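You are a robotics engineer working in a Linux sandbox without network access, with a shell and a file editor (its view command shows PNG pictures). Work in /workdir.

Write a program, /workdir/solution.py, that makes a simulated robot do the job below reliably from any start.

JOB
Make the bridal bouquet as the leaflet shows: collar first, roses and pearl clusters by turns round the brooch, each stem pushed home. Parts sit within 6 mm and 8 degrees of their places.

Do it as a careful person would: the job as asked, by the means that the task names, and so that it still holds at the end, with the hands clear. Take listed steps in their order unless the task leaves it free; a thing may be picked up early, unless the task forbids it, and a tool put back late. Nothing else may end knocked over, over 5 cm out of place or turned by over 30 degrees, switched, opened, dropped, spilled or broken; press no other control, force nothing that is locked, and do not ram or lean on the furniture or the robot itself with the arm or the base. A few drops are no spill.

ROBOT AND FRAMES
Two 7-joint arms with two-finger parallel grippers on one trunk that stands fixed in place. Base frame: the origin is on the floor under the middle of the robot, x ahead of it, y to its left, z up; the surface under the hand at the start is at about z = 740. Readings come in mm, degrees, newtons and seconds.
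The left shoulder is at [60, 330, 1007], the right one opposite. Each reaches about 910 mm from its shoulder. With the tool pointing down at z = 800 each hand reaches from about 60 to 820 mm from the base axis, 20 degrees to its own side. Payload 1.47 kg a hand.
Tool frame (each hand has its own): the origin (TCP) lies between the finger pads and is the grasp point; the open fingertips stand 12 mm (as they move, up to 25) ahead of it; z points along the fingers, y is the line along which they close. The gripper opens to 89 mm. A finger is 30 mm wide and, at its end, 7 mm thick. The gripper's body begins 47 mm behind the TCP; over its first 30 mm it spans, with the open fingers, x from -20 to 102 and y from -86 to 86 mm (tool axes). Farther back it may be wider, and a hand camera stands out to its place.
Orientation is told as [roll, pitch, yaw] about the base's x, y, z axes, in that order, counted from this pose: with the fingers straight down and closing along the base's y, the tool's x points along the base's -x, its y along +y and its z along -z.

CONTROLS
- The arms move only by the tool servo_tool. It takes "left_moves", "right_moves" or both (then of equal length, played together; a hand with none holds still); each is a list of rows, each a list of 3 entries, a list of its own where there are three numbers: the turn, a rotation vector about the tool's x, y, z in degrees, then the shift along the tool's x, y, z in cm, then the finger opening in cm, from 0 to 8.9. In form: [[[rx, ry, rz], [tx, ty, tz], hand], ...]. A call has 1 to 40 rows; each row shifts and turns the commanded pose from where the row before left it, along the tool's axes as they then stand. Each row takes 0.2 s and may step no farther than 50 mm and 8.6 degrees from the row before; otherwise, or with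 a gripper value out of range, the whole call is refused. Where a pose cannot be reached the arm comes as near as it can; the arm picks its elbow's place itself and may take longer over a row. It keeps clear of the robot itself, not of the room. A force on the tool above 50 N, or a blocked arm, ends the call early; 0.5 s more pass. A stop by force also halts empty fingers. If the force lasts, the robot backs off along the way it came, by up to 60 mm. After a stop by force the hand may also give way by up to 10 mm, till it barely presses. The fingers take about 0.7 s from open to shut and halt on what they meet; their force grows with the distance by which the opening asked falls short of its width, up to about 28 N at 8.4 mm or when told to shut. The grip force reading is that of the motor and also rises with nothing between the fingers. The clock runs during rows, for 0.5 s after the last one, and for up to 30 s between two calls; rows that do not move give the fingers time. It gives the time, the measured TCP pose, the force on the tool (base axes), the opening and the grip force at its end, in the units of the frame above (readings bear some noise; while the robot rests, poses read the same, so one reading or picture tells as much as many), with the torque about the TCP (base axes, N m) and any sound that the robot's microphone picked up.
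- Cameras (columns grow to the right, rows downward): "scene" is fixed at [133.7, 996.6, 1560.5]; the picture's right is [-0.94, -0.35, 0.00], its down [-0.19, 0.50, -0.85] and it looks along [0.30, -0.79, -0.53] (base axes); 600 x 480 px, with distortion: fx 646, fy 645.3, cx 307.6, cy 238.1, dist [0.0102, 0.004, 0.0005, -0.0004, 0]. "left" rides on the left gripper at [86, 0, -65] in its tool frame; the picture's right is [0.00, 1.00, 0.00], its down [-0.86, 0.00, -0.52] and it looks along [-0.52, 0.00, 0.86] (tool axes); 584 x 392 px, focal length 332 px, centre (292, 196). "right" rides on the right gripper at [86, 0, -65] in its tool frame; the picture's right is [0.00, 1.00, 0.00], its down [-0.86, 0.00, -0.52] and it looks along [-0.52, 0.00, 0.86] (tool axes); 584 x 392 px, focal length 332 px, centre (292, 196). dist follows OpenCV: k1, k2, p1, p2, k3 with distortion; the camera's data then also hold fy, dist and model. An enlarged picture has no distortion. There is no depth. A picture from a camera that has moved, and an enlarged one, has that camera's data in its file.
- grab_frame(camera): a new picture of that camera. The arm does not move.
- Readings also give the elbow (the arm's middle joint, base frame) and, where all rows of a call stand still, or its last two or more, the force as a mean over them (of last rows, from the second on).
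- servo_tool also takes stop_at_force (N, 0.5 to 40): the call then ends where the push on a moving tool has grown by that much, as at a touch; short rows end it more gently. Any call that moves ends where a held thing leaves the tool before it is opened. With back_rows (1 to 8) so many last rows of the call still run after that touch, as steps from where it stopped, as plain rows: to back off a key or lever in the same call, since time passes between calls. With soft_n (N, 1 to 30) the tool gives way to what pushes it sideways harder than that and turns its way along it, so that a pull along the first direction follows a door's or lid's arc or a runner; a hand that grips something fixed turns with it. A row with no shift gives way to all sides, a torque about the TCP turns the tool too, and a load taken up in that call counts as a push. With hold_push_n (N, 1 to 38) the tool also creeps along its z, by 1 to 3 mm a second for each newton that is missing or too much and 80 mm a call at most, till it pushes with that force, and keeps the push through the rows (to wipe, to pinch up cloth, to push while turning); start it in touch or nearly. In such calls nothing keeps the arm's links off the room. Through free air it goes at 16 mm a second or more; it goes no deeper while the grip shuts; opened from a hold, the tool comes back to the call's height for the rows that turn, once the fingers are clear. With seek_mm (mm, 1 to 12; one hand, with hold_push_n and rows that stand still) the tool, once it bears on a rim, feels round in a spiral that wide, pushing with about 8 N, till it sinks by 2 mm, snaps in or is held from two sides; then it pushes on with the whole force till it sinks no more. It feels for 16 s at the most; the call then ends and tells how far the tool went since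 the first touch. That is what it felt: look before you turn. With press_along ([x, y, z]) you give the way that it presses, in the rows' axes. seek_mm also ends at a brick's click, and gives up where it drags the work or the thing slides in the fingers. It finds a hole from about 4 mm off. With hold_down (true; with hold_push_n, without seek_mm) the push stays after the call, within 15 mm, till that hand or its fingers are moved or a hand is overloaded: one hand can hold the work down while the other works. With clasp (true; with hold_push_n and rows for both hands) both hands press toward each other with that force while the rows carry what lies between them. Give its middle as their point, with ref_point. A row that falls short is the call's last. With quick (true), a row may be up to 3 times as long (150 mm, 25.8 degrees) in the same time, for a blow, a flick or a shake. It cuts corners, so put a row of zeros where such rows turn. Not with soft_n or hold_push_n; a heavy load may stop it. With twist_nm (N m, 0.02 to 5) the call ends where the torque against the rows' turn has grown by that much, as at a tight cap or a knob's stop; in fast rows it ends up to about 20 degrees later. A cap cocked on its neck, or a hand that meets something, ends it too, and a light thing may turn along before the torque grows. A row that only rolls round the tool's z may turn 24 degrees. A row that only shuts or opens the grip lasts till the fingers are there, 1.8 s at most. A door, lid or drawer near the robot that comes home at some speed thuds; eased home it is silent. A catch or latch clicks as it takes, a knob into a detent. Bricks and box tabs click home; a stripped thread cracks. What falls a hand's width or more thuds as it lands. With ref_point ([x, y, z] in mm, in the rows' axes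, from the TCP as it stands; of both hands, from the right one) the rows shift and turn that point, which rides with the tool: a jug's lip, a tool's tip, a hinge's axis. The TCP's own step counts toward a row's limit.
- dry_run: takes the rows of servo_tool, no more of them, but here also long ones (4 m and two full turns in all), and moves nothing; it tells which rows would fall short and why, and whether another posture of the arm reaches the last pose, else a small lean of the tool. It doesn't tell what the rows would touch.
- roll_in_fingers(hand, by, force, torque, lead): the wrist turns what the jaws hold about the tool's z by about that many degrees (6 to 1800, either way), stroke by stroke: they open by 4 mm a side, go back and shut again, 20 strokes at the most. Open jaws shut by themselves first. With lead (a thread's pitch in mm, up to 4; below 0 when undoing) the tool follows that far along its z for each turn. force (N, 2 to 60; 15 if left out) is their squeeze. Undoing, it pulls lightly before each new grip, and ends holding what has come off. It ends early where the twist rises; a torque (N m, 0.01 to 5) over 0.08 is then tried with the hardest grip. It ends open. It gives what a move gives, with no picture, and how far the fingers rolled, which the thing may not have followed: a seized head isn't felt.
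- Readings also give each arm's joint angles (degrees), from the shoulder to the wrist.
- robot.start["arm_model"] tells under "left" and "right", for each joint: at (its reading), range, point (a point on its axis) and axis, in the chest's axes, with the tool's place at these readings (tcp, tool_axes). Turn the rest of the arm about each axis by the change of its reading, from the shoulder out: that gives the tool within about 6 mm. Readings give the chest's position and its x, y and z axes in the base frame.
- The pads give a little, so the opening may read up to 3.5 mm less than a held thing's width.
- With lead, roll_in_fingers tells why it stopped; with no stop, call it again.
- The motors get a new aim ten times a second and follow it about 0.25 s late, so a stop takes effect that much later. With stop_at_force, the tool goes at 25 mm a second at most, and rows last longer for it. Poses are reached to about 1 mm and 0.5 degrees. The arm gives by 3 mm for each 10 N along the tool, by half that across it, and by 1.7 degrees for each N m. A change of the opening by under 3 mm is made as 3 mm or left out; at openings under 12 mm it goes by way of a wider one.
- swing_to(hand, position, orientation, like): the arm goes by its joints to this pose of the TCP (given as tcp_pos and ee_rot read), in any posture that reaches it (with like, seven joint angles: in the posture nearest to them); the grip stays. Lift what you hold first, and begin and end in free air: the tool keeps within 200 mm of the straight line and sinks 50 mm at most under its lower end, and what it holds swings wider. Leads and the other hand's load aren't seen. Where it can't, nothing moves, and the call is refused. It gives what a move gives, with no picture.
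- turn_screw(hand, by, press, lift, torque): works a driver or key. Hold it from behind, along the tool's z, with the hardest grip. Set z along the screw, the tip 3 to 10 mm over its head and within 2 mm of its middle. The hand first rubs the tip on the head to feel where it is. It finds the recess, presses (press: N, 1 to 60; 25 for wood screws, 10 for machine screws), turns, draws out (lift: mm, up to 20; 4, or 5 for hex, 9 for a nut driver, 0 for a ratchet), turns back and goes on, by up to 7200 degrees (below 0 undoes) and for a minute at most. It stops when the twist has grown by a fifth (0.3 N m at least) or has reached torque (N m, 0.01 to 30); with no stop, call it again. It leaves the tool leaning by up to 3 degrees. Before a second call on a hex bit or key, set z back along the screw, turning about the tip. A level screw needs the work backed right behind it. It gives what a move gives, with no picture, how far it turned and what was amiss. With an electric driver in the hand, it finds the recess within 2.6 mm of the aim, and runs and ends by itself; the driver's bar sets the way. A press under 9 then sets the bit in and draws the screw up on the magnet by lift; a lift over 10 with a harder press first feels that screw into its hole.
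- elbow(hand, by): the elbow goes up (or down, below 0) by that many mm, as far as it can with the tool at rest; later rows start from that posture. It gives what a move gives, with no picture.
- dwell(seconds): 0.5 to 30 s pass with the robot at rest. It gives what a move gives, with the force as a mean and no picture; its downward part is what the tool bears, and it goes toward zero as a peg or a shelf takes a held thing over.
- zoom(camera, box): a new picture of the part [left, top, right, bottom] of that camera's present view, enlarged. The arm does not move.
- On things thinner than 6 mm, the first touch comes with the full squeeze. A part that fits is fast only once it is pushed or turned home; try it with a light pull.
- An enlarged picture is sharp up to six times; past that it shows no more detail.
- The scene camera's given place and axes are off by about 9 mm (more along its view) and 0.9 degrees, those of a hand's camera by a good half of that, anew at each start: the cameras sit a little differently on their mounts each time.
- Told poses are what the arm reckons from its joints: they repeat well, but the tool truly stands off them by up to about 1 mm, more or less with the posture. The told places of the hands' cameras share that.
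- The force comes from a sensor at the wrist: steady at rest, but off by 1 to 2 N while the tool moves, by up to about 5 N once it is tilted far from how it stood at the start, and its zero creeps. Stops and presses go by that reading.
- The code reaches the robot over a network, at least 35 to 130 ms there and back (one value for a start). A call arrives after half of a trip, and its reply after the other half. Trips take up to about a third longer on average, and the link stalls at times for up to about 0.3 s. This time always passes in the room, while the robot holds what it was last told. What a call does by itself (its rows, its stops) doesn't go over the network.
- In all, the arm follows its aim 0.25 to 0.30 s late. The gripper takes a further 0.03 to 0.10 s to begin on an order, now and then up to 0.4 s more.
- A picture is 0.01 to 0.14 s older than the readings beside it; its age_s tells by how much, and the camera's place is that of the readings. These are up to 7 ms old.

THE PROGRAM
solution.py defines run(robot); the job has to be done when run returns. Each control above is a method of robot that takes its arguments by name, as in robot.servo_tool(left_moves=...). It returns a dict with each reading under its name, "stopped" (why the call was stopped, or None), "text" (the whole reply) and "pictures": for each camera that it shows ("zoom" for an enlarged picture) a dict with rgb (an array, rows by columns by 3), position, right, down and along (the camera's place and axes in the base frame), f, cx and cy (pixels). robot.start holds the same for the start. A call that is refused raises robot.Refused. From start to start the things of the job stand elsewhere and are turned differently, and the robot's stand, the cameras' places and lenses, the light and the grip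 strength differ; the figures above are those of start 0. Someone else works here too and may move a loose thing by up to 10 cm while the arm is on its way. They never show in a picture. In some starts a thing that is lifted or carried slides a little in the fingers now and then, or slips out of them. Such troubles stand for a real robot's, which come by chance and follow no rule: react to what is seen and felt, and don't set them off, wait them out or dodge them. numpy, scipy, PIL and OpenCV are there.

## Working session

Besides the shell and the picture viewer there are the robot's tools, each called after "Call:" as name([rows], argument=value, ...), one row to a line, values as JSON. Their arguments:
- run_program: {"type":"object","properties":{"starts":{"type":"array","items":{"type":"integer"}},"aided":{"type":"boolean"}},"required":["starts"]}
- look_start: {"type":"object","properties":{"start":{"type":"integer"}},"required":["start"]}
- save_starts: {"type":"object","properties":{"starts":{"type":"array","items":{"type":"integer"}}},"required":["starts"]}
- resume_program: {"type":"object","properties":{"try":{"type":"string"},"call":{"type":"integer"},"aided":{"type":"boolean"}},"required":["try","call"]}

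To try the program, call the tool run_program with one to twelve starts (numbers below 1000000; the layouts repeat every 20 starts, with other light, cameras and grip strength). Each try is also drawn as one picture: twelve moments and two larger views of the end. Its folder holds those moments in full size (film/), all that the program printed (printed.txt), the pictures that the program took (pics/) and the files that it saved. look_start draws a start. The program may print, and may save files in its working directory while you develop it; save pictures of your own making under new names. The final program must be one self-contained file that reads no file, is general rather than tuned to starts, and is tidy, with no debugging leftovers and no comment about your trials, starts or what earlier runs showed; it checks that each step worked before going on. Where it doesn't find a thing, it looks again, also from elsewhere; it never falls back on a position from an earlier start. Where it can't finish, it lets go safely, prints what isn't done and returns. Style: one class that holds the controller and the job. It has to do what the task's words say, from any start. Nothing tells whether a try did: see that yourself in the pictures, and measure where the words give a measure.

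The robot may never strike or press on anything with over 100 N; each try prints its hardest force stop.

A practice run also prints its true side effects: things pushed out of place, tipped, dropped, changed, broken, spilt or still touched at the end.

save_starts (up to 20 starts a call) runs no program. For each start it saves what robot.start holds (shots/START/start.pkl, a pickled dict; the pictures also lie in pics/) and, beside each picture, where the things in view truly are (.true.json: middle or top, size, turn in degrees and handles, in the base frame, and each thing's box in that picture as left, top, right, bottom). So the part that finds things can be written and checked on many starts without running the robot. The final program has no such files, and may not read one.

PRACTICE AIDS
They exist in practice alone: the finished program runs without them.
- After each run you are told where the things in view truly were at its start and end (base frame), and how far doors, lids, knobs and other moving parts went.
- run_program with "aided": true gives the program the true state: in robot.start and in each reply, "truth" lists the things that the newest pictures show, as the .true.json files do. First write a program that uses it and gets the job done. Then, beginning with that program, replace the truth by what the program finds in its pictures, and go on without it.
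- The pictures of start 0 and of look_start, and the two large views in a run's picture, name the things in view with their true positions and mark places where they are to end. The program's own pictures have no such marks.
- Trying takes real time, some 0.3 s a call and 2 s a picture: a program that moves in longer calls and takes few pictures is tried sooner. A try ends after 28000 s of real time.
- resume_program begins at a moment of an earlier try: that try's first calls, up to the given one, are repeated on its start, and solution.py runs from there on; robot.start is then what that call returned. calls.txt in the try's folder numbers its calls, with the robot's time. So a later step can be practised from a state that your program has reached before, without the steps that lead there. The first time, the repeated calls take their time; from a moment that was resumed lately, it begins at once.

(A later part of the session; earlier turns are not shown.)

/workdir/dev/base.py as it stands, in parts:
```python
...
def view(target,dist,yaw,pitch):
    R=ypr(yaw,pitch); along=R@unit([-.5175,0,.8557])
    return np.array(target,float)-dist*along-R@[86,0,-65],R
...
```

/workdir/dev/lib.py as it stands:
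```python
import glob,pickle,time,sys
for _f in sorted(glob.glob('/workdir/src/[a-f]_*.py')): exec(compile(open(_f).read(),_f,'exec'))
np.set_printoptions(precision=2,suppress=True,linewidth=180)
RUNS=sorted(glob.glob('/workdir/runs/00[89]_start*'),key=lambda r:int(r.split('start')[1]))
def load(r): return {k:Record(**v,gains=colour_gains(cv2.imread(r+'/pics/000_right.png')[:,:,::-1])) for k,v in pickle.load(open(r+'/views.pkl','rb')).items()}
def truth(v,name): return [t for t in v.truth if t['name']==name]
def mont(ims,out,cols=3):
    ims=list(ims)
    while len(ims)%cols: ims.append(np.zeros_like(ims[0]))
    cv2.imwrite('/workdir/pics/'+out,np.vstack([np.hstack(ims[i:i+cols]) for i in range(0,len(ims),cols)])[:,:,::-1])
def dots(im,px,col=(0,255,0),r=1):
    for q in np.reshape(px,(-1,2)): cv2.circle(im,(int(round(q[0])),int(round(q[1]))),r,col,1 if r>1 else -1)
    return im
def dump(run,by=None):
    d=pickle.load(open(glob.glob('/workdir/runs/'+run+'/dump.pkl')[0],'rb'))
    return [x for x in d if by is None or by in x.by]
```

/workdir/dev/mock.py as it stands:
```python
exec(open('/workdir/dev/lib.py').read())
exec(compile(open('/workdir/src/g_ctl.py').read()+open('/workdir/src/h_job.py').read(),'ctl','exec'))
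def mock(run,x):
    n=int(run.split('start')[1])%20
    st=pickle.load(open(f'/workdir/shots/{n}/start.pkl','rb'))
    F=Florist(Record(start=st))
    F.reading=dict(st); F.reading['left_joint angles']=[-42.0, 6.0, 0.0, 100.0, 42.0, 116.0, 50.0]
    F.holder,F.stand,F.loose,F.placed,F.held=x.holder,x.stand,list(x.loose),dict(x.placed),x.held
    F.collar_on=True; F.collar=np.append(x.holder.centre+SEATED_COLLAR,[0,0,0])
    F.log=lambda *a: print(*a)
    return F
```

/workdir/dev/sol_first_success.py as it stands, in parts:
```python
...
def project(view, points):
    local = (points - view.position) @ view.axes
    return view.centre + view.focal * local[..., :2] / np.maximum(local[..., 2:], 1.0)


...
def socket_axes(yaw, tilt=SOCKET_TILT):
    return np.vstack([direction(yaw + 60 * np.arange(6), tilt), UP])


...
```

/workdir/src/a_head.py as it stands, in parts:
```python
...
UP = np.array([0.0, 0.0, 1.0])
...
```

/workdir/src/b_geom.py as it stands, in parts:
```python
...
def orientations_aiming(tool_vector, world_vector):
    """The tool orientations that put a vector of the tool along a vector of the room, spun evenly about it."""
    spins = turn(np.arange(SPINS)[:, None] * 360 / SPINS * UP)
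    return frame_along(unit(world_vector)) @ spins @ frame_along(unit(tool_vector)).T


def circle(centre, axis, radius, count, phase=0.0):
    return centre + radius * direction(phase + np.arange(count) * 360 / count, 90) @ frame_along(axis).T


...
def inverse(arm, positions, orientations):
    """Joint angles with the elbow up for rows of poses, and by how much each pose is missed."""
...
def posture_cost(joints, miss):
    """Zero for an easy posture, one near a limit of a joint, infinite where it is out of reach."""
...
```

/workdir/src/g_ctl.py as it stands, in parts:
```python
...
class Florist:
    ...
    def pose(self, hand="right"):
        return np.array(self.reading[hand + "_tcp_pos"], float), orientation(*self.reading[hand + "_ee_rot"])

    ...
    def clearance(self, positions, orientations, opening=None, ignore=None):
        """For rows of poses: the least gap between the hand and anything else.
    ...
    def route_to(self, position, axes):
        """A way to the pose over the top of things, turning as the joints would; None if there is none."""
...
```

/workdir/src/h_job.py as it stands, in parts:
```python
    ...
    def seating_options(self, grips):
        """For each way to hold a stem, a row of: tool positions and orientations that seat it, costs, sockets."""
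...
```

```bash
cd /workdir && echo == 8; grep -v '  stem' runs/017_start8/log.txt | grep -A200 -m1 'pick options brooch' | cut -c1-200; echo == 2;  grep -v '  stem' runs/017_start2/log.txt | grep -A200 -m1 'pick options brooch' | cut -c1-200; echo == 20;  grep -v '  stem' runs/017_start20/log.txt | grep -A200 -m1 'pick options brooch' | cut -c1-200
```

```text
== 8
395 pick options brooch [622.12, 64.71, 843.0] 36.0 274 0.01
403 grip [0.0, 0.0, 11.0] [0.21, -0.0, 0.98] 0.02 [0.1, -11.8, -0.1]
403 before grip 0.73 [-3.0, 0.0, 0.0]
408 went in [0.18, -0.16, 0.12] [0.1, -0.5, -0.4]
409 gripped brooch 0.0 [-0.6, -0.1, 11.5]
412 SETBACK brooch the brooch was not where the fingers went for it
438 pick options brooch [622.52, 71.11, 843.0] 36.0 264 0.01
446 grip [0.0, 0.0, 11.0] [0.41, -0.0, 0.91] 0.03 [0.1, -24.0, -44.8]
446 before grip 0.84 [-1.5, 0.0, 0.0]
451 went in [-0.4, 0.26, 0.22] [0.3, -1.1, -0.7]
453 gripped brooch 0.0 [-1.7, 0.0, 8.8]
456 SETBACK brooch the brooch was not where the fingers went for it
482 pick options brooch [622.15, 69.13, 843.0] 36.0 268 0.01
492 grip [0.0, 0.0, 11.0] [0.41, -0.0, 0.91] 0.03 [-0.4, -23.9, -45.0]
492 before grip 0.89 [-1.0, 1.0, 0.0]
496 went in [0.32, -0.1, 0.21] [0.1, -0.9, -0.6]
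498 gripped brooch 0.0 [-1.3, -0.4, 9.5]
501 SETBACK brooch the brooch was not where the fingers went for it
529 pick options brooch [627.32, 69.17, 843.0] 36.0 262 0.01
536 grip [0.0, 0.0, 11.0] [0.21, -0.0, 0.98] 0.01 [0.1, -12.1, -30.1]
536 before grip 0.82 [-3.0, 1.5, 0.0]
541 went in [0.27, 0.11, -0.41] [0.1, -0.4, -0.1]
542 gripped brooch 0.0 [-1.5, -0.5, 8.8]
545 SETBACK brooch the brooch was not where the fingers went for it
571 pick options brooch [626.04, 68.85, 843.0] 36.0 264 0.01
579 grip [0.0, 0.0, 11.0] [0.41, -0.0, 0.91] 0.03 [0.4, -24.0, -30.5]
579 before grip 0.87 [-0.5, 0.5, 0.0]
584 went in [0.37, 0.05, 0.41] [0.5, -0.5, -0.3]
585 gripped brooch 0.0 [-0.6, -0.3, 10.2]
588 SETBACK brooch the brooch was not where the fingers went for it
611 pick options brooch [633.76, 72.29, 843.0] 36.0 262 0.01
619 grip [0.0, 0.0, 11.0] [0.21, -0.0, 0.98] 0.01 [-0.1, -12.3, -15.0]
619 before grip 0.78 [-3.0, 0.0, 0.0]
624 went in [-0.47, 0.61, -0.34] [0.1, -0.8, 0.1]
626 gripped brooch 0.0 [-1.7, -1.1, 10.5]
628 SETBACK brooch the brooch was not where the fingers went for it
654 pick options brooch [632.47, 69.99, 843.0] 36.0 262 0.01
663 grip [0.0, 0.0, 11.0] [0.59, -0.0, 0.81] 0.08 [0.3, -35.9, -30.2]
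663 before grip 0.74 [-1.0, 0.5, 0.0]
668 went in [-0.31, 0.63, -0.32] [0.6, -0.8, -0.6]
669 gripped brooch 35.7 [0.6, -1.1, 0.1]
674 TEXT time_s: 674.5
left_tcp_pos: [439.7, 459.9, 1060.1]
left_ee_rot: [0.0, -54.9, -90.2]
left_wrist_force: [-1.0, -0.4, 0.9]
left_ft_torque: [0.13, -0.1, 0.13]
left_gripper_width: 88.7
left_gripper_force: 0.1
left_joint angles: [-36.3, 8.7, -7.2, 101.3, 39.9, 109.8, 46.0]
left_elbow: [133.0, 392.1, 1288.9]
right_tcp_pos: [515.9, -27.6, 1028.3]
right_ee_rot: [6.5, 0.5, 2.6]
right_wrist_force: [0.1, 0.1, 0.5]
right_ft_torque: [-0.01, -0.01, 0.01]
right_gripper_width: 0.0
right_gripper_force: 19.4
right_joint angles: [44.0, 11.5, -14.5, 93.8, 9.3, 72.7, -155.3]
right_elbow: [147.0, -264.1, 1284.1]
rig [44.0, 11.5, -14.5, 93.8, 9.3, 72.7, -155.3]
674 LOST brooch 0.0
674 SETBACK brooch stopped in row 12 (right hand): the held thing left the tool; the commanded pose is now the measured one
982 SETBACK brooch no brooch is to be seen
== 2
370 pick options brooch [521.67, 89.35, 843.0] 36.0 332 0.01
376 grip [0.0, 0.0, 11.0] [-0.0, -0.0, 1.0] 0.04 [0.1, -0.2, -0.2]
376 before grip 0.8 [-2.5, 0.5, 0.0]
380 went in [0.24, 0.09, -0.0] [-0.2, -0.1, -0.1]
382 gripped brooch 25.6 [-0.2, -0.4, 6.0]
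385 SETBACK brooch the brooch was not where the fingers went for it
412 pick options brooch [519.53, 93.54, 843.0] 36.0 334 0.01
419 grip [0.0, 0.0, 11.0] [-0.0, -0.0, 1.0] 0.03 [0.4, 0.0, -29.9]
419 before grip 0.74 [-1.5, -0.5, 0.0]
424 went in [-0.45, 0.19, 0.31] [0.0, -0.3, -0.1]
425 gripped brooch 32.8 [0.7, -1.0, 0.1]
431 held stem 0 1 1 [3.53, -5.11, 114.95] [6.41, 1.74, 18.23] [-6.2, -1.0, 3.11] 1.21 0.53
435 socket 6 0.0 [3.6, 2.3, -44.7] [41.4, 0.1, -20.4, 112.7, 4.0, 64.9, -115.8]
435 mouths [-0.38, -0.22, -0.07] 0.67
438 slide check [-0.13, -0.02, 0.53]
442 stem touch True 1.38 [0.3, 0.0, 0.7]
444 stem pressed 1.08 [0.6, 0.17, 1.08] [-0.6, -1.2, 11.6]
457   check 35 {5: 0.77, 1: 0.0, 3: 0.72, 2: 0.75, 4: 0.48, 0: 0.75, 6: 0.75}
464   check 35 {5: 0.06, 1: 0.8, 3: 0.91, 2: 0.52, 4: 0.76, 0: 0.73, 6: 0.7}
== 20
621 pick options brooch [571.5, 165.0, 843.0] 36.0 244 0.01
630 grip [0.0, 0.0, 11.0] [0.21, -0.0, 0.98] 0.01 [0.0, -12.1, 0.0]
630 before grip 0.78 [-3.0, 0.5, 0.0]
635 went in [-0.22, -0.8, 0.11] [-0.8, 0.4, 0.3]
637 gripped brooch 0.0 [-1.6, -0.3, 12.1]
640 SETBACK brooch the brooch was not where the fingers went for it
665 pick options brooch [570.5, 168.5, 843.0] 36.0 240 0.01
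671 grip [0.0, 0.0, 11.0] [0.21, -0.0, 0.98] 0.02 [-0.1, -11.8, -15.0]
671 before grip 0.83 [-1.0, 0.5, 0.0]
676 went in [-0.42, 0.34, -0.08] [-0.9, 0.0, 0.6]
677 gripped brooch 30.4 [-1.4, -1.1, 2.8]
678 TEXT time_s: 678.3
left_tcp_pos: [439.9, 460.4, 1060.1]
left_ee_rot: [0.2, -54.9, -90.1]
left_wrist_force: [-0.1, -0.8, -1.9]
left_ft_torque: [-0.15, 0.01, 0.0]
left_gripper_width: 88.7
left_gripper_force: 0.1
left_joint angles: [-37.2, 8.5, -6.2, 101.5, 39.9, 109.5, 46.1]
left_elbow: [131.8, 391.9, 1289.1]
right_tcp_pos: [572.4, 172.2, 888.3]
right_ee_rot: [0.6, -13.4, -14.5]
right_wrist_force: [-0.5, 0.2, 0.1]
right_ft_torque: [-0.01, -0.07, -0.03]
right_gripper_width: 0.0
right_gripper_force: 22.1
right_joint angles: [51.0, 51.6, -6.1, 55.8, -7.4, 66.0, -115.5]
right_elbow: [229.0, -129.9, 1148. [51.0, 51.6, -6.1, 55.8, -7.4, 66.0, -115.5]
678 SETBACK brooch stopped in row 3 (right hand): the held thing left the tool; the commanded pose is now the measured one
678 LOST brooch 0.0
690 pick options brooch [569.0, 167.0, 843.0] 36.0 246 0.01
698 grip [0.0, 0.0, 11.0] [0.21, -0.0, 0.98] 0.02 [0.1, -11.9, -14.6]
698 before grip 0.84 [-1.0, 0.5, 0.0]
701 went in [0.15, -0.39, 0.03] [-0.9, 0.1, 0.1]
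703 gripped brooch 36.0 [-1.0, 0.1, 0.1]
709 held stem 0 1 1 [18.46, -0.08, 106.21] [-7.35, 0.36, 12.71] [-3.43, -5.3, 6.11] 1.23 0.54
711 socket 6 0.01 [0.2, -15.5, -15.0] [29.3, 6.9, 1.3, 107.4, -13.5, 55.3, -127.7]
711 mouths [0.0, -0.2, 0.03] 0.73
715 slide check [0.05, 0.01, 0.11]
719 stem touch True 0.17 [-0.5, -0.2, 0.5]
720 stem pressed -0.03 [0.72, 0.56, -0.03] [-2.5, -2.2, 11.9]
734   check 35 {5: 0.93, 3: 0.78, 1: 0.25, 4: 0.5, 2: 0.79, 0: 0.81, 6: 0.59}
742   check 35 {5: 0.02, 3: 0.93, 1: 0.81, 4: 0.79, 2: 0.53, 0: 0.8, 6: 0.68}
```

```bash
cd /workdir && awk '$2>400 && $2<413' runs/017_start8/calls.txt; python3 - <<'E'
import json,glob
T=json.load(open(glob.glob('/workdir/shots/8/pics/*scene.true.json')[0])); T=T if isinstance(T,list) else T['things']
for t in T: print(t)
E
grep -h 'gripped brooch' -B3 runs/01[456]_*/log.txt | cut -c1-150; cat dev/zm.py; cat > dev/t16.py <<'E'
exec(open('/workdir/dev/lib.py').read())
ims=[]
for r in ('017_start8','017_start20','017_start2'):
    D=[x for x in dump(r) if x.by[-1]=='grip_stem' and x.loose[0].kind=='brooch' and len(x.loose)==1]
    for x in D[:3]+D[-1:]:
        s=x.loose[0]; im=x.view.rgb.copy(); dots(im,project(x.view,circle(s.head,UP,18,24)),(255,0,0),2); dots(im,project(x.view,np.linspace(s.tip+20*UP,s.head,10)),(255,0,0))
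        ims.append(cv2.resize(im,None,fx=.7,fy=.7))
mont(ims,'m.png',4)
E
python3 dev/t16.py
```

```text
299 400.8 s servo_tool
300 401.9 s servo_tool
301 403.0 s servo_tool
302 403.1 s zoom
303 406.5 s servo_tool
304 407.7 s servo_tool
305 409.0 s servo_tool
306 410.7 s servo_tool
307 411.9 s servo_tool
{'name': 'bouquet holder', 'centre': [529.0, -215.0, 799.0], 'size': [110.0, 110.0, 118.0], 'yaw': -104.0, 'tilt': 0, 'foot_top_z': [740.0, 858.0], 'box': [301, 240, 354, 306]}
{'name': 'pearl collar', 'centre': [537.0, -473.0, 761.0], 'size': [133.0, 136.0, 22.0], 'yaw': 125.0, 'tilt': 20, 'foot_top_z': [717.0, 804.0], 'box': [332, 351, 415, 437]}
{'name': 'satin rose', 'centre': [544.0, 129.0, 788.0], 'size': [38.0, 38.0, 83.0], 'yaw': -90.0, 'tilt': 2, 'foot_top_z': [745.0, 830.0], 'box': [290, 149, 305, 167]}
{'name': 'pearl cluster', 'centre': [469.0, 65.0, 791.0], 'size': [34.0, 34.0, 89.0], 'yaw': -90.0, 'tilt': 2, 'foot_top_z': [745.0, 836.0], 'box': [264, 170, 280, 189]}
{'name': 'satin rose', 'centre': [544.0, -1.0, 788.0], 'size': [38.0, 38.0, 83.0], 'yaw': -90.0, 'tilt': 2, 'foot_top_z': [745.0, 830.0], 'box': [301, 183, 319, 207]}
{'name': 'pearl cluster', 'centre': [544.0, 66.0, 791.0], 'size': [34.0, 34.0, 89.0], 'yaw': -90.0, 'tilt': 2, 'foot_top_z': [745.0, 836.0], 'box': [296, 165, 311, 185]}
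{'name': 'satin rose', 'centre': [470.0, -1.0, 788.0], 'size': [38.0, 38.0, 83.0], 'yaw': -90.0, 'tilt': 1, 'foot_top_z': [745.0, 830.0], 'box': [269, 187, 287, 212]}
{'name': 'pearl cluster', 'centre': [469.0, 130.0, 791.0], 'size': [34.0, 34.0, 89.0], 'yaw': -90.0, 'tilt': 2, 'foot_top_z': [745.0, 836.0], 'box': [259, 153, 274, 171]}
{'name': 'diamond brooch', 'centre': [622.0, 64.0, 797.0], 'size': [36.0, 36.0, 103.0], 'yaw': -90.0, 'tilt': 3, 'foot_top_z': [745.0, 850.0], 'box': [329, 155, 345, 185]}
{'name': 'stem stand', 'centre': [545.0, 65.0, 753.0], 'size': [190.0, 210.0, 26.0], 'yaw': -90.0, 'tilt': 0, 'foot_top_z': [740.0, 766.0], 'box': [255, 161, 357, 230]}
404 pick options brooch [622.38, 74.45, 843.0] 248 0.01
413 grip [0.0, 0.0, 11.0] [0.21, -0.0, 0.98] 0.01 [0.1, -12.5, -30.3]
413 before grip 0.8 [-2.5, 3.0, 0.0]
418 gripped brooch 36.0 [-0.3, -0.4, 2.5]
--
479 grip [0.0, 0.0, 11.0] [0.21, -0.0, 0.98] 0.02 [0.1, -12.0, -15.0]
479 before grip 0.84 [-3.0, 0.0, 0.0]
483 went in [0.71, -5.22, 8.73] [0.7, 0.0, 0.8]
484 gripped brooch 36.0 [0.9, 0.1, 0.7]
--
475 grip [0.0, 0.0, 11.0] [-0.0, -0.0, 1.0] 0.03 [0.1, 0.0, -60.1]
475 before grip 0.84 [-2.0, 0.5, 0.0]
479 went in [0.42, 2.01, 1.89] [-0.2, 0.2, -0.2]
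480 gripped brooch 35.6 [-0.2, 0.1, -0.2]
--
550 grip [0.0, 0.0, 11.0] [-0.0, -0.0, 1.0] 0.03 [0.5, 0.3, 164.8]
550 before grip 0.67 [1.5, 0.0, 0.0]
553 went in [0.54, -0.27, 2.7] [-0.3, -0.2, 0.3]
554 gripped brooch 35.9 [-0.1, -0.1, 0.6]
--
465 grip [0.0, 0.0, 11.0] [-0.0, -0.0, 1.0] 0.03 [-0.2, -0.1, -45.2]
465 before grip 0.82 [-2.0, 3.0, 0.0]
469 went in [-1.06, 1.18, 4.2] [-0.2, -0.8, -0.1]
470 gripped brooch 35.5 [-0.1, -0.8, 0.2]
"""zm.py RUN idx... : montage of the idx-th zoom pictures by robot time"""
import sys,glob,cv2,numpy as np
run=glob.glob('/workdir/runs/'+sys.argv[1]+'*')[0]
times=[float(c.split()[1]) for c in open(run+'/calls.txt') if 'zoom' in c]
files=sorted(glob.glob(run+'/pics/*_zoom.png'))
ims=[]
cols=3
for a in sys.argv[2:]:
    k=0
    if '+' in a: a,k=a.split('+'); k=int(k)
    i=int(np.argmin(np.abs(np.array(times)-float(a))))+k
    im=cv2.resize(cv2.imread(files[i]),(584,392))
    cv2.putText(im,f"{times[i]} {files[i].split('/')[-1]}",(5,15),0,0.5,(0,255,255),1)
    ims.append(im)
while len(ims)%cols: ims.append(np.zeros_like(ims[0]))
cv2.imwrite('/workdir/pics/m.png',np.vstack([np.hstack(ims[i:i+cols]) for i in range(0,len(ims),cols)]))
```

View /workdir/pics/m.png

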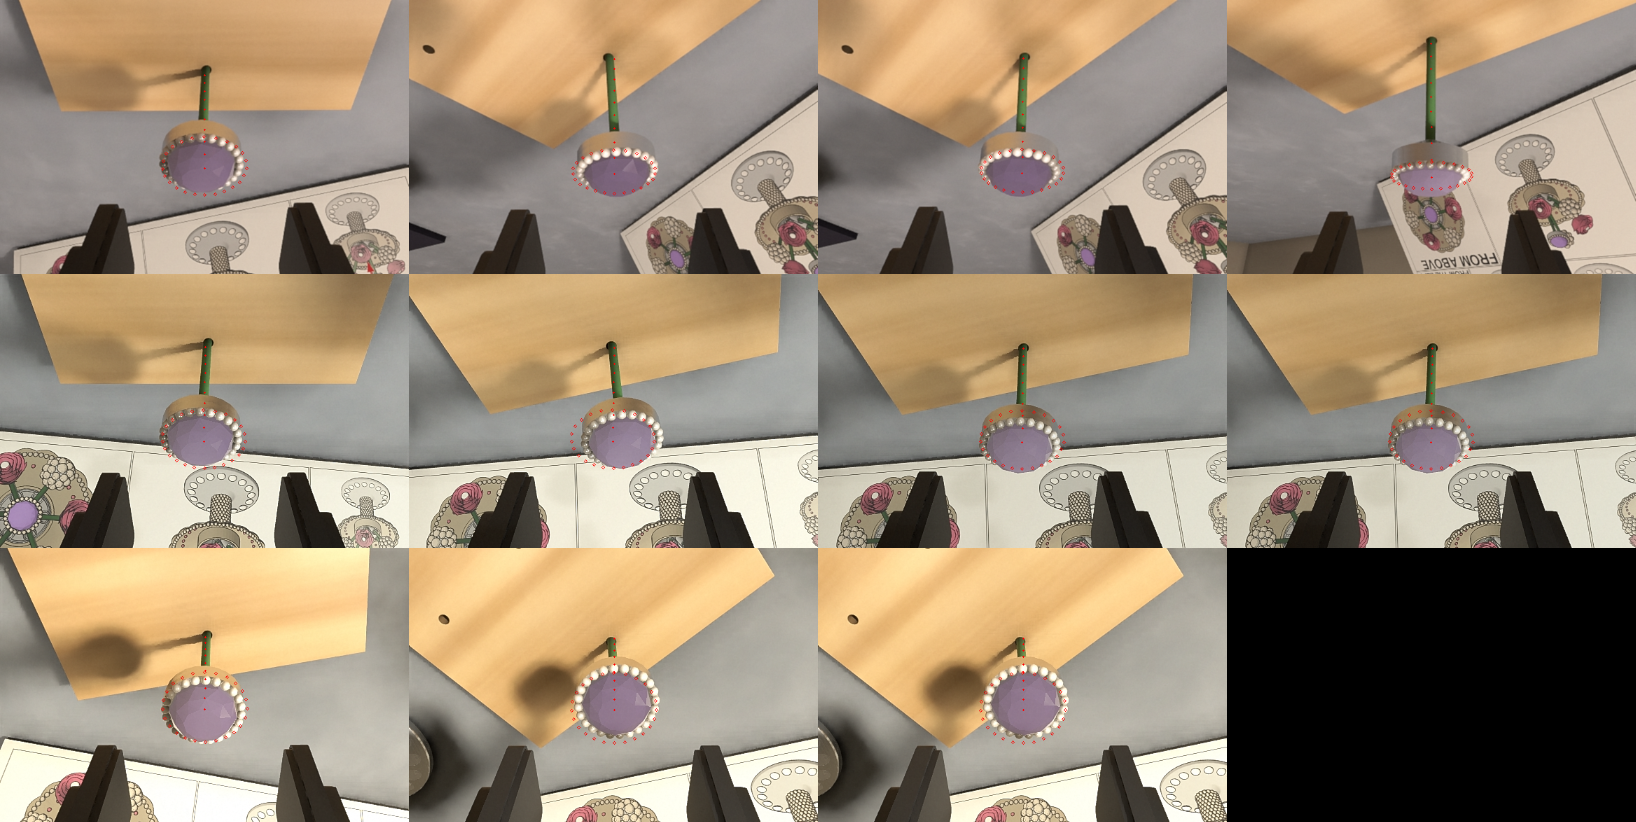

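```bash
cd /workdir && grep -n 'aim\b' src/*.py | grep -v aiming; cat > dev/t17.py <<'E'
exec(open('/workdir/dev/mock.py').read())
for r,t in (('017_start5',202),('017_start3',360),('017_start6',256)):
    D=dump(r)
    x=[x for x in D if x.time<=t+0.9][-1]
    F=mock(r,x); F.aim=x.pose; F.opening=0.0; F.reading['right_gripper_width']=x.held.width
    F.reading['right_joint angles']=inverse(F.arms['right'],x.pose[0][None],x.pose[1][None])[0][0]
    P,O,C,S=(p[0] for p in F.seating_options([F.held]))
    B=P+50*socket_axes(F.holder.yaw)[S]
    print(r,'holder',F.holder.centre,F.holder.yaw,'finite',np.isfinite(C).sum(),'now',F.reading['right_joint angles'],x.pose[0])
    J,m=inverse(F.arms['right'],B,O); pc=posture_cost(J,m); gap=F.clearance(B,O)
    for i in np.argsort(C)[:8]:
        if np.isfinite(C[i]): print(S[i],C[i].round(2),B[i],O[i,:,2],J[i],pc[i].round(2),gap[i].round(1),F.route_to(B[i],O[i]) is not None)
E
python3 dev/t17.py
```

```text
src/g_ctl.py:18:        self.aim = self.pose()
src/g_ctl.py:42:        position, axes = self.aim
src/g_ctl.py:61:                self.aim = self.pose()
src/g_ctl.py:66:        self.aim = poses[-1]
src/g_ctl.py:70:        return self.move([(self.aim[0] + offset, self.aim[1])], step, **options)
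src/g_ctl.py:78:            self.move([(self.aim[0] + position - reached, axes @ reached_axes.T @ self.aim[1])], 10.0, rest=1)
src/g_ctl.py:82:        self.move([self.aim], rest=4, hold_push_n=force, soft_n=3.0, press_along=(way @ self.aim[1]).tolist())
src/g_ctl.py:83:        self.aim = self.pose()
src/g_ctl.py:87:        self.move([self.aim])
src/g_ctl.py:157:        start, start_axes = self.aim
src/h_job.py:63:        start, axes = self.aim
src/h_job.py:82:        self.shift(-50 * self.aim[1][:, 2], 15.0)
src/h_job.py:154:        self.close_on(self.aim[0] - 55 * axis, Record(kind="collar", centre=19 * UP, axis=-UP), HUB_WIDTH)
src/h_job.py:179:        start = self.aim
src/h_job.py:297:        self.close_on(self.aim[0] - back[best] + offsets[scores.argmax()], grips.stems[chosen[best]], grips.width, grips.deeper)
src/h_job.py:398:        start = self.aim
017_start5 holder [ 492.87 -194.4   822.93] 22.770911223305095 finite 22 now [  36.6     4.7     0.    101.47    4.86   70.69 -147.57] [ 464.2   -7.7 1032.2]
0 0.01 [ 574.5  -165.7   950.13] [-0.53 -0.22 -0.82] [ 18.94  58.07   0.    31.78  -2.74 125.05 127.72] inf 22.6 True
0 0.01 [ 576.04 -166.24  949.25] [-0.53 -0.22 -0.82] [ 18.76  59.91   0.    28.59  -2.59 126.43 112.61] inf 22.6 True
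0 0.01 [ 571.06 -155.01  949.43] [-0.54 -0.24 -0.81] [  20.28   62.05    0.     25.03   -3.14  128.93 -126.67] inf 22.6 True
0 0.01 [ 577.59 -166.31  948.24] [-0.53 -0.22 -0.82] [ 18.62  63.11   0.    22.91  -2.47 128.94  97.49] inf 22.6 True
0 0.01 [ 579.03 -165.92  947.16] [-0.54 -0.21 -0.82] [ 18.52  63.08   0.    23.21  -2.27 128.68  82.54] inf 22.6 True
0 0.01 [ 572.03 -153.79  948.44] [-0.54 -0.24 -0.8 ] [  20.28   60.32    0.     28.53   -2.91  127.4  -111.63] inf 22.6 True
0 0.01 [ 573.29 -152.96  947.36] [-0.55 -0.24 -0.8 ] [ 20.29  68.49   0.    13.73  -2.97 134.16 -96.25] inf 22.6 True
0 0.01 [ 580.29 -165.08  946.08] [-0.54 -0.21 -0.81] [ 18.48  60.67   0.    27.98  -2.02 126.53  67.55] inf 22.6 True
017_start3 holder [ 527.28 -260.92  823.4 ] -10.987791396068813 finite 16 now [  40.55   -6.72    0.    119.64   -2.33   49.7  -141.11] [ 451.1   -2.5 1029.1]
0 0.11 [ 612.45 -282.69  949.19] [-0.53  0.12 -0.84] [  0.96  57.64   0.    32.45   8.66 121.68 -58.73] inf 22.6 True
0 0.19 [ 613.47 -283.49  948.35] [-0.53  0.13 -0.84] [  0.52  59.23   0.    29.85   9.5  122.88 -73.49] inf 22.6 True
0 0.41 [ 611.65 -281.58  949.91] [-0.53  0.1  -0.84] [  1.41  57.52   0.    32.49   7.93 121.8  -43.75] inf 14.6 True
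0 0.48 [ 615.62 -272.25  948.37] [-0.61  0.07 -0.79] [  2.75  70.24   0.    11.39   7.4  135.09  76.36] inf 19.4 True
0 0.63 [ 616.88 -272.29  947.47] [-0.62  0.08 -0.78] [  2.47  70.52   0.    11.32   8.02 135.4   91.41] inf 14.5 True
0 0.69 [ 614.37 -272.62  949.21] [-0.6   0.06 -0.8 ] [  2.93  69.92   0.    11.48   6.92 134.65  61.31] inf 15.5 True
0 0.82 [ 618.06 -272.72  946.57] [-0.62  0.09 -0.78] [  2.11  70.74   0.    11.3    8.73 135.55 106.46] inf 13.7 True
0 0.94 [ 614.65 -283.92  947.45] [-0.54  0.15 -0.83] [  0.1   63.28   0.    22.79  10.56 126.19 -87.78] inf 20.3 True
017_start6 holder [ 598.29 -107.29  823.28] 6.269080367936224 finite 4 now [  36.98   -5.7     0.    120.56    5.87   43.23 -145.83] [ 475.8   -2.1 1030. ]
0 0.19 [686.7  -99.96 949.3 ] [-0.19  0.01 -0.98] [  18.52   67.38    0.     13.97    4.09  108.41 -146.41] inf 22.6 True
0 0.31 [686.2  -99.32 949.61] [-0.18 -0.1  -0.98] [  20.91   67.7     0.     13.46   -1.8   110.24 -131.51] inf 22.6 True
0 0.65 [ 687.31 -100.42  948.89] [-0.22  0.12 -0.97] [  16.06   67.67    0.     14.02   10.26  108.12 -161.47] inf 22.6 True
0 1.64 [ 688.69 -100.7   947.91] [-0.34  0.29 -0.9 ] [ 11.65  69.9    0.    12.83  21.48 112.1  168.96] inf 22.6 True
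```

```bash
cd /workdir && cat > dev/t18.py <<'E'
exec(open('/workdir/dev/mock.py').read())
r='017_start9'
x=[x for x in dump(r) if 'study_collar' in x.by][3]
F=mock(r,x); F.aim=x.pose; F.collar_on=False; F.collar=np.array([318.47, -259.86, 762.51, 0.2, 0.12, 4.36]); F.opening=82
O=orientations_aiming(-UP,UP); P=np.tile(F.collar[:3]+19*UP,(24,1))
for dz in (0,55):
    J,m=inverse(F.arms['right'],P+dz*UP,O); print(J[:6],m[:6],posture_cost(J,m)[:6],F.clearance(P+dz*UP,O))
print(F.robot.start['arm_model']['right']['range'])
for xx in (200,250,300,350):
    for z in (775,836,900):
        J,m=inverse(F.arms['right'],np.array([[xx,-260,z]]),O[:1]); print(xx,z,J[0],m)
E
python3 dev/t18.py; awk '$2>40 && $2<48' runs/017_start9/calls.txt
```

```text
[[ 15.14 -15.25   0.   169.6   -0.02  25.65  15.18]
 [ 15.14 -15.25   0.   169.6   -0.02  25.65   0.18]
 [ 15.14 -15.25   0.   169.6   -0.02  25.65 -14.82]
 [ 15.14 -15.25   0.   169.6   -0.02  25.65 -29.82]
 [ 15.14 -15.25   0.   169.6   -0.02  25.65 -44.82]
 [ 15.14 -15.25   0.   169.6   -0.02  25.65 -59.82]] [0. 0. 0. 0. 0. 0.] [inf inf inf inf inf inf] [-2.3  -2.31 -2.3  -2.31 -2.3  -2.28 -2.25 -2.21 -2.16 -2.2  -2.24 -2.28 -2.3  -2.31 -2.3  -2.31 -2.3  -2.28 -2.25 -2.21 -2.16 -2.2  -2.24 -2.28]
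[[ 15.14 -28.19   0.   167.01  -0.01  41.18  15.18]
 [ 15.14 -28.19   0.   167.01  -0.01  41.18   0.18]
 [ 15.14 -28.19   0.   167.01  -0.01  41.18 -14.82]
 [ 15.14 -28.19   0.   167.01  -0.01  41.18 -29.82]
 [ 15.14 -28.19   0.   167.01  -0.01  41.18 -44.82]
 [ 15.14 -28.19   0.   167.01  -0.01  41.18 -59.82]] [0. 0. 0. 0. 0. 0.] [inf inf inf inf inf inf] [52.7  52.69 52.7  52.69 52.7  52.72 52.75 52.79 52.84 52.8  52.76 52.72 52.7  52.69 52.7  52.69 52.7  52.72 52.75 52.79 52.84 52.8  52.76 52.72]
[[-175.0, 175.0], [-116.0, 118.0], [-175.0, 175.0], [-3.0, 181.0], [-175.0, 175.0], [-95.0, 178.0], [-175.0, 175.0]]
200 775 [ 26.53 -55.75   0.   191.94  -0.01  43.81  26.56] [0.]
200 836 [ 26.53 -73.49   0.   185.71  -0.01  67.78  26.56] [0.]
200 900 [ 26.53 -75.47   0.   175.69  -0.01  79.78  26.56] [0.]
250 775 [ 20.18 -30.98   0.   182.34  -0.02  28.64  20.22] [0.]
250 836 [ 20.18 -49.64   0.   178.39  -0.01  51.25  20.22] [0.]
250 900 [ 20.19 -57.65   0.   170.46  -0.01  67.19  20.22] [0.]
300 775 [ 16.22 -17.36   0.   173.14  -0.02  24.22  16.26] [0.]
300 836 [ 16.22 -33.07   0.   170.22  -0.01  42.85  16.25] [0.]
300 900 [ 16.22 -42.45   0.   163.77  -0.01  58.68  16.25] [0.]
350 775 [ 13.53  -7.51   0.   163.85  -0.02  23.67  13.57] [0.]
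350 836 [ 13.53 -20.59   0.   161.5   -0.01  39.09  13.57] [0.]
350 900 [ 13.53 -29.69   0.   156.07  -0.01  53.62  13.56] [0.]
35 42.5 s servo_tool
36 42.7 s zoom
37 43.8 s servo_tool
38 45.2 s elbow
39 46.3 s servo_tool
40 46.5 s dry_run
```

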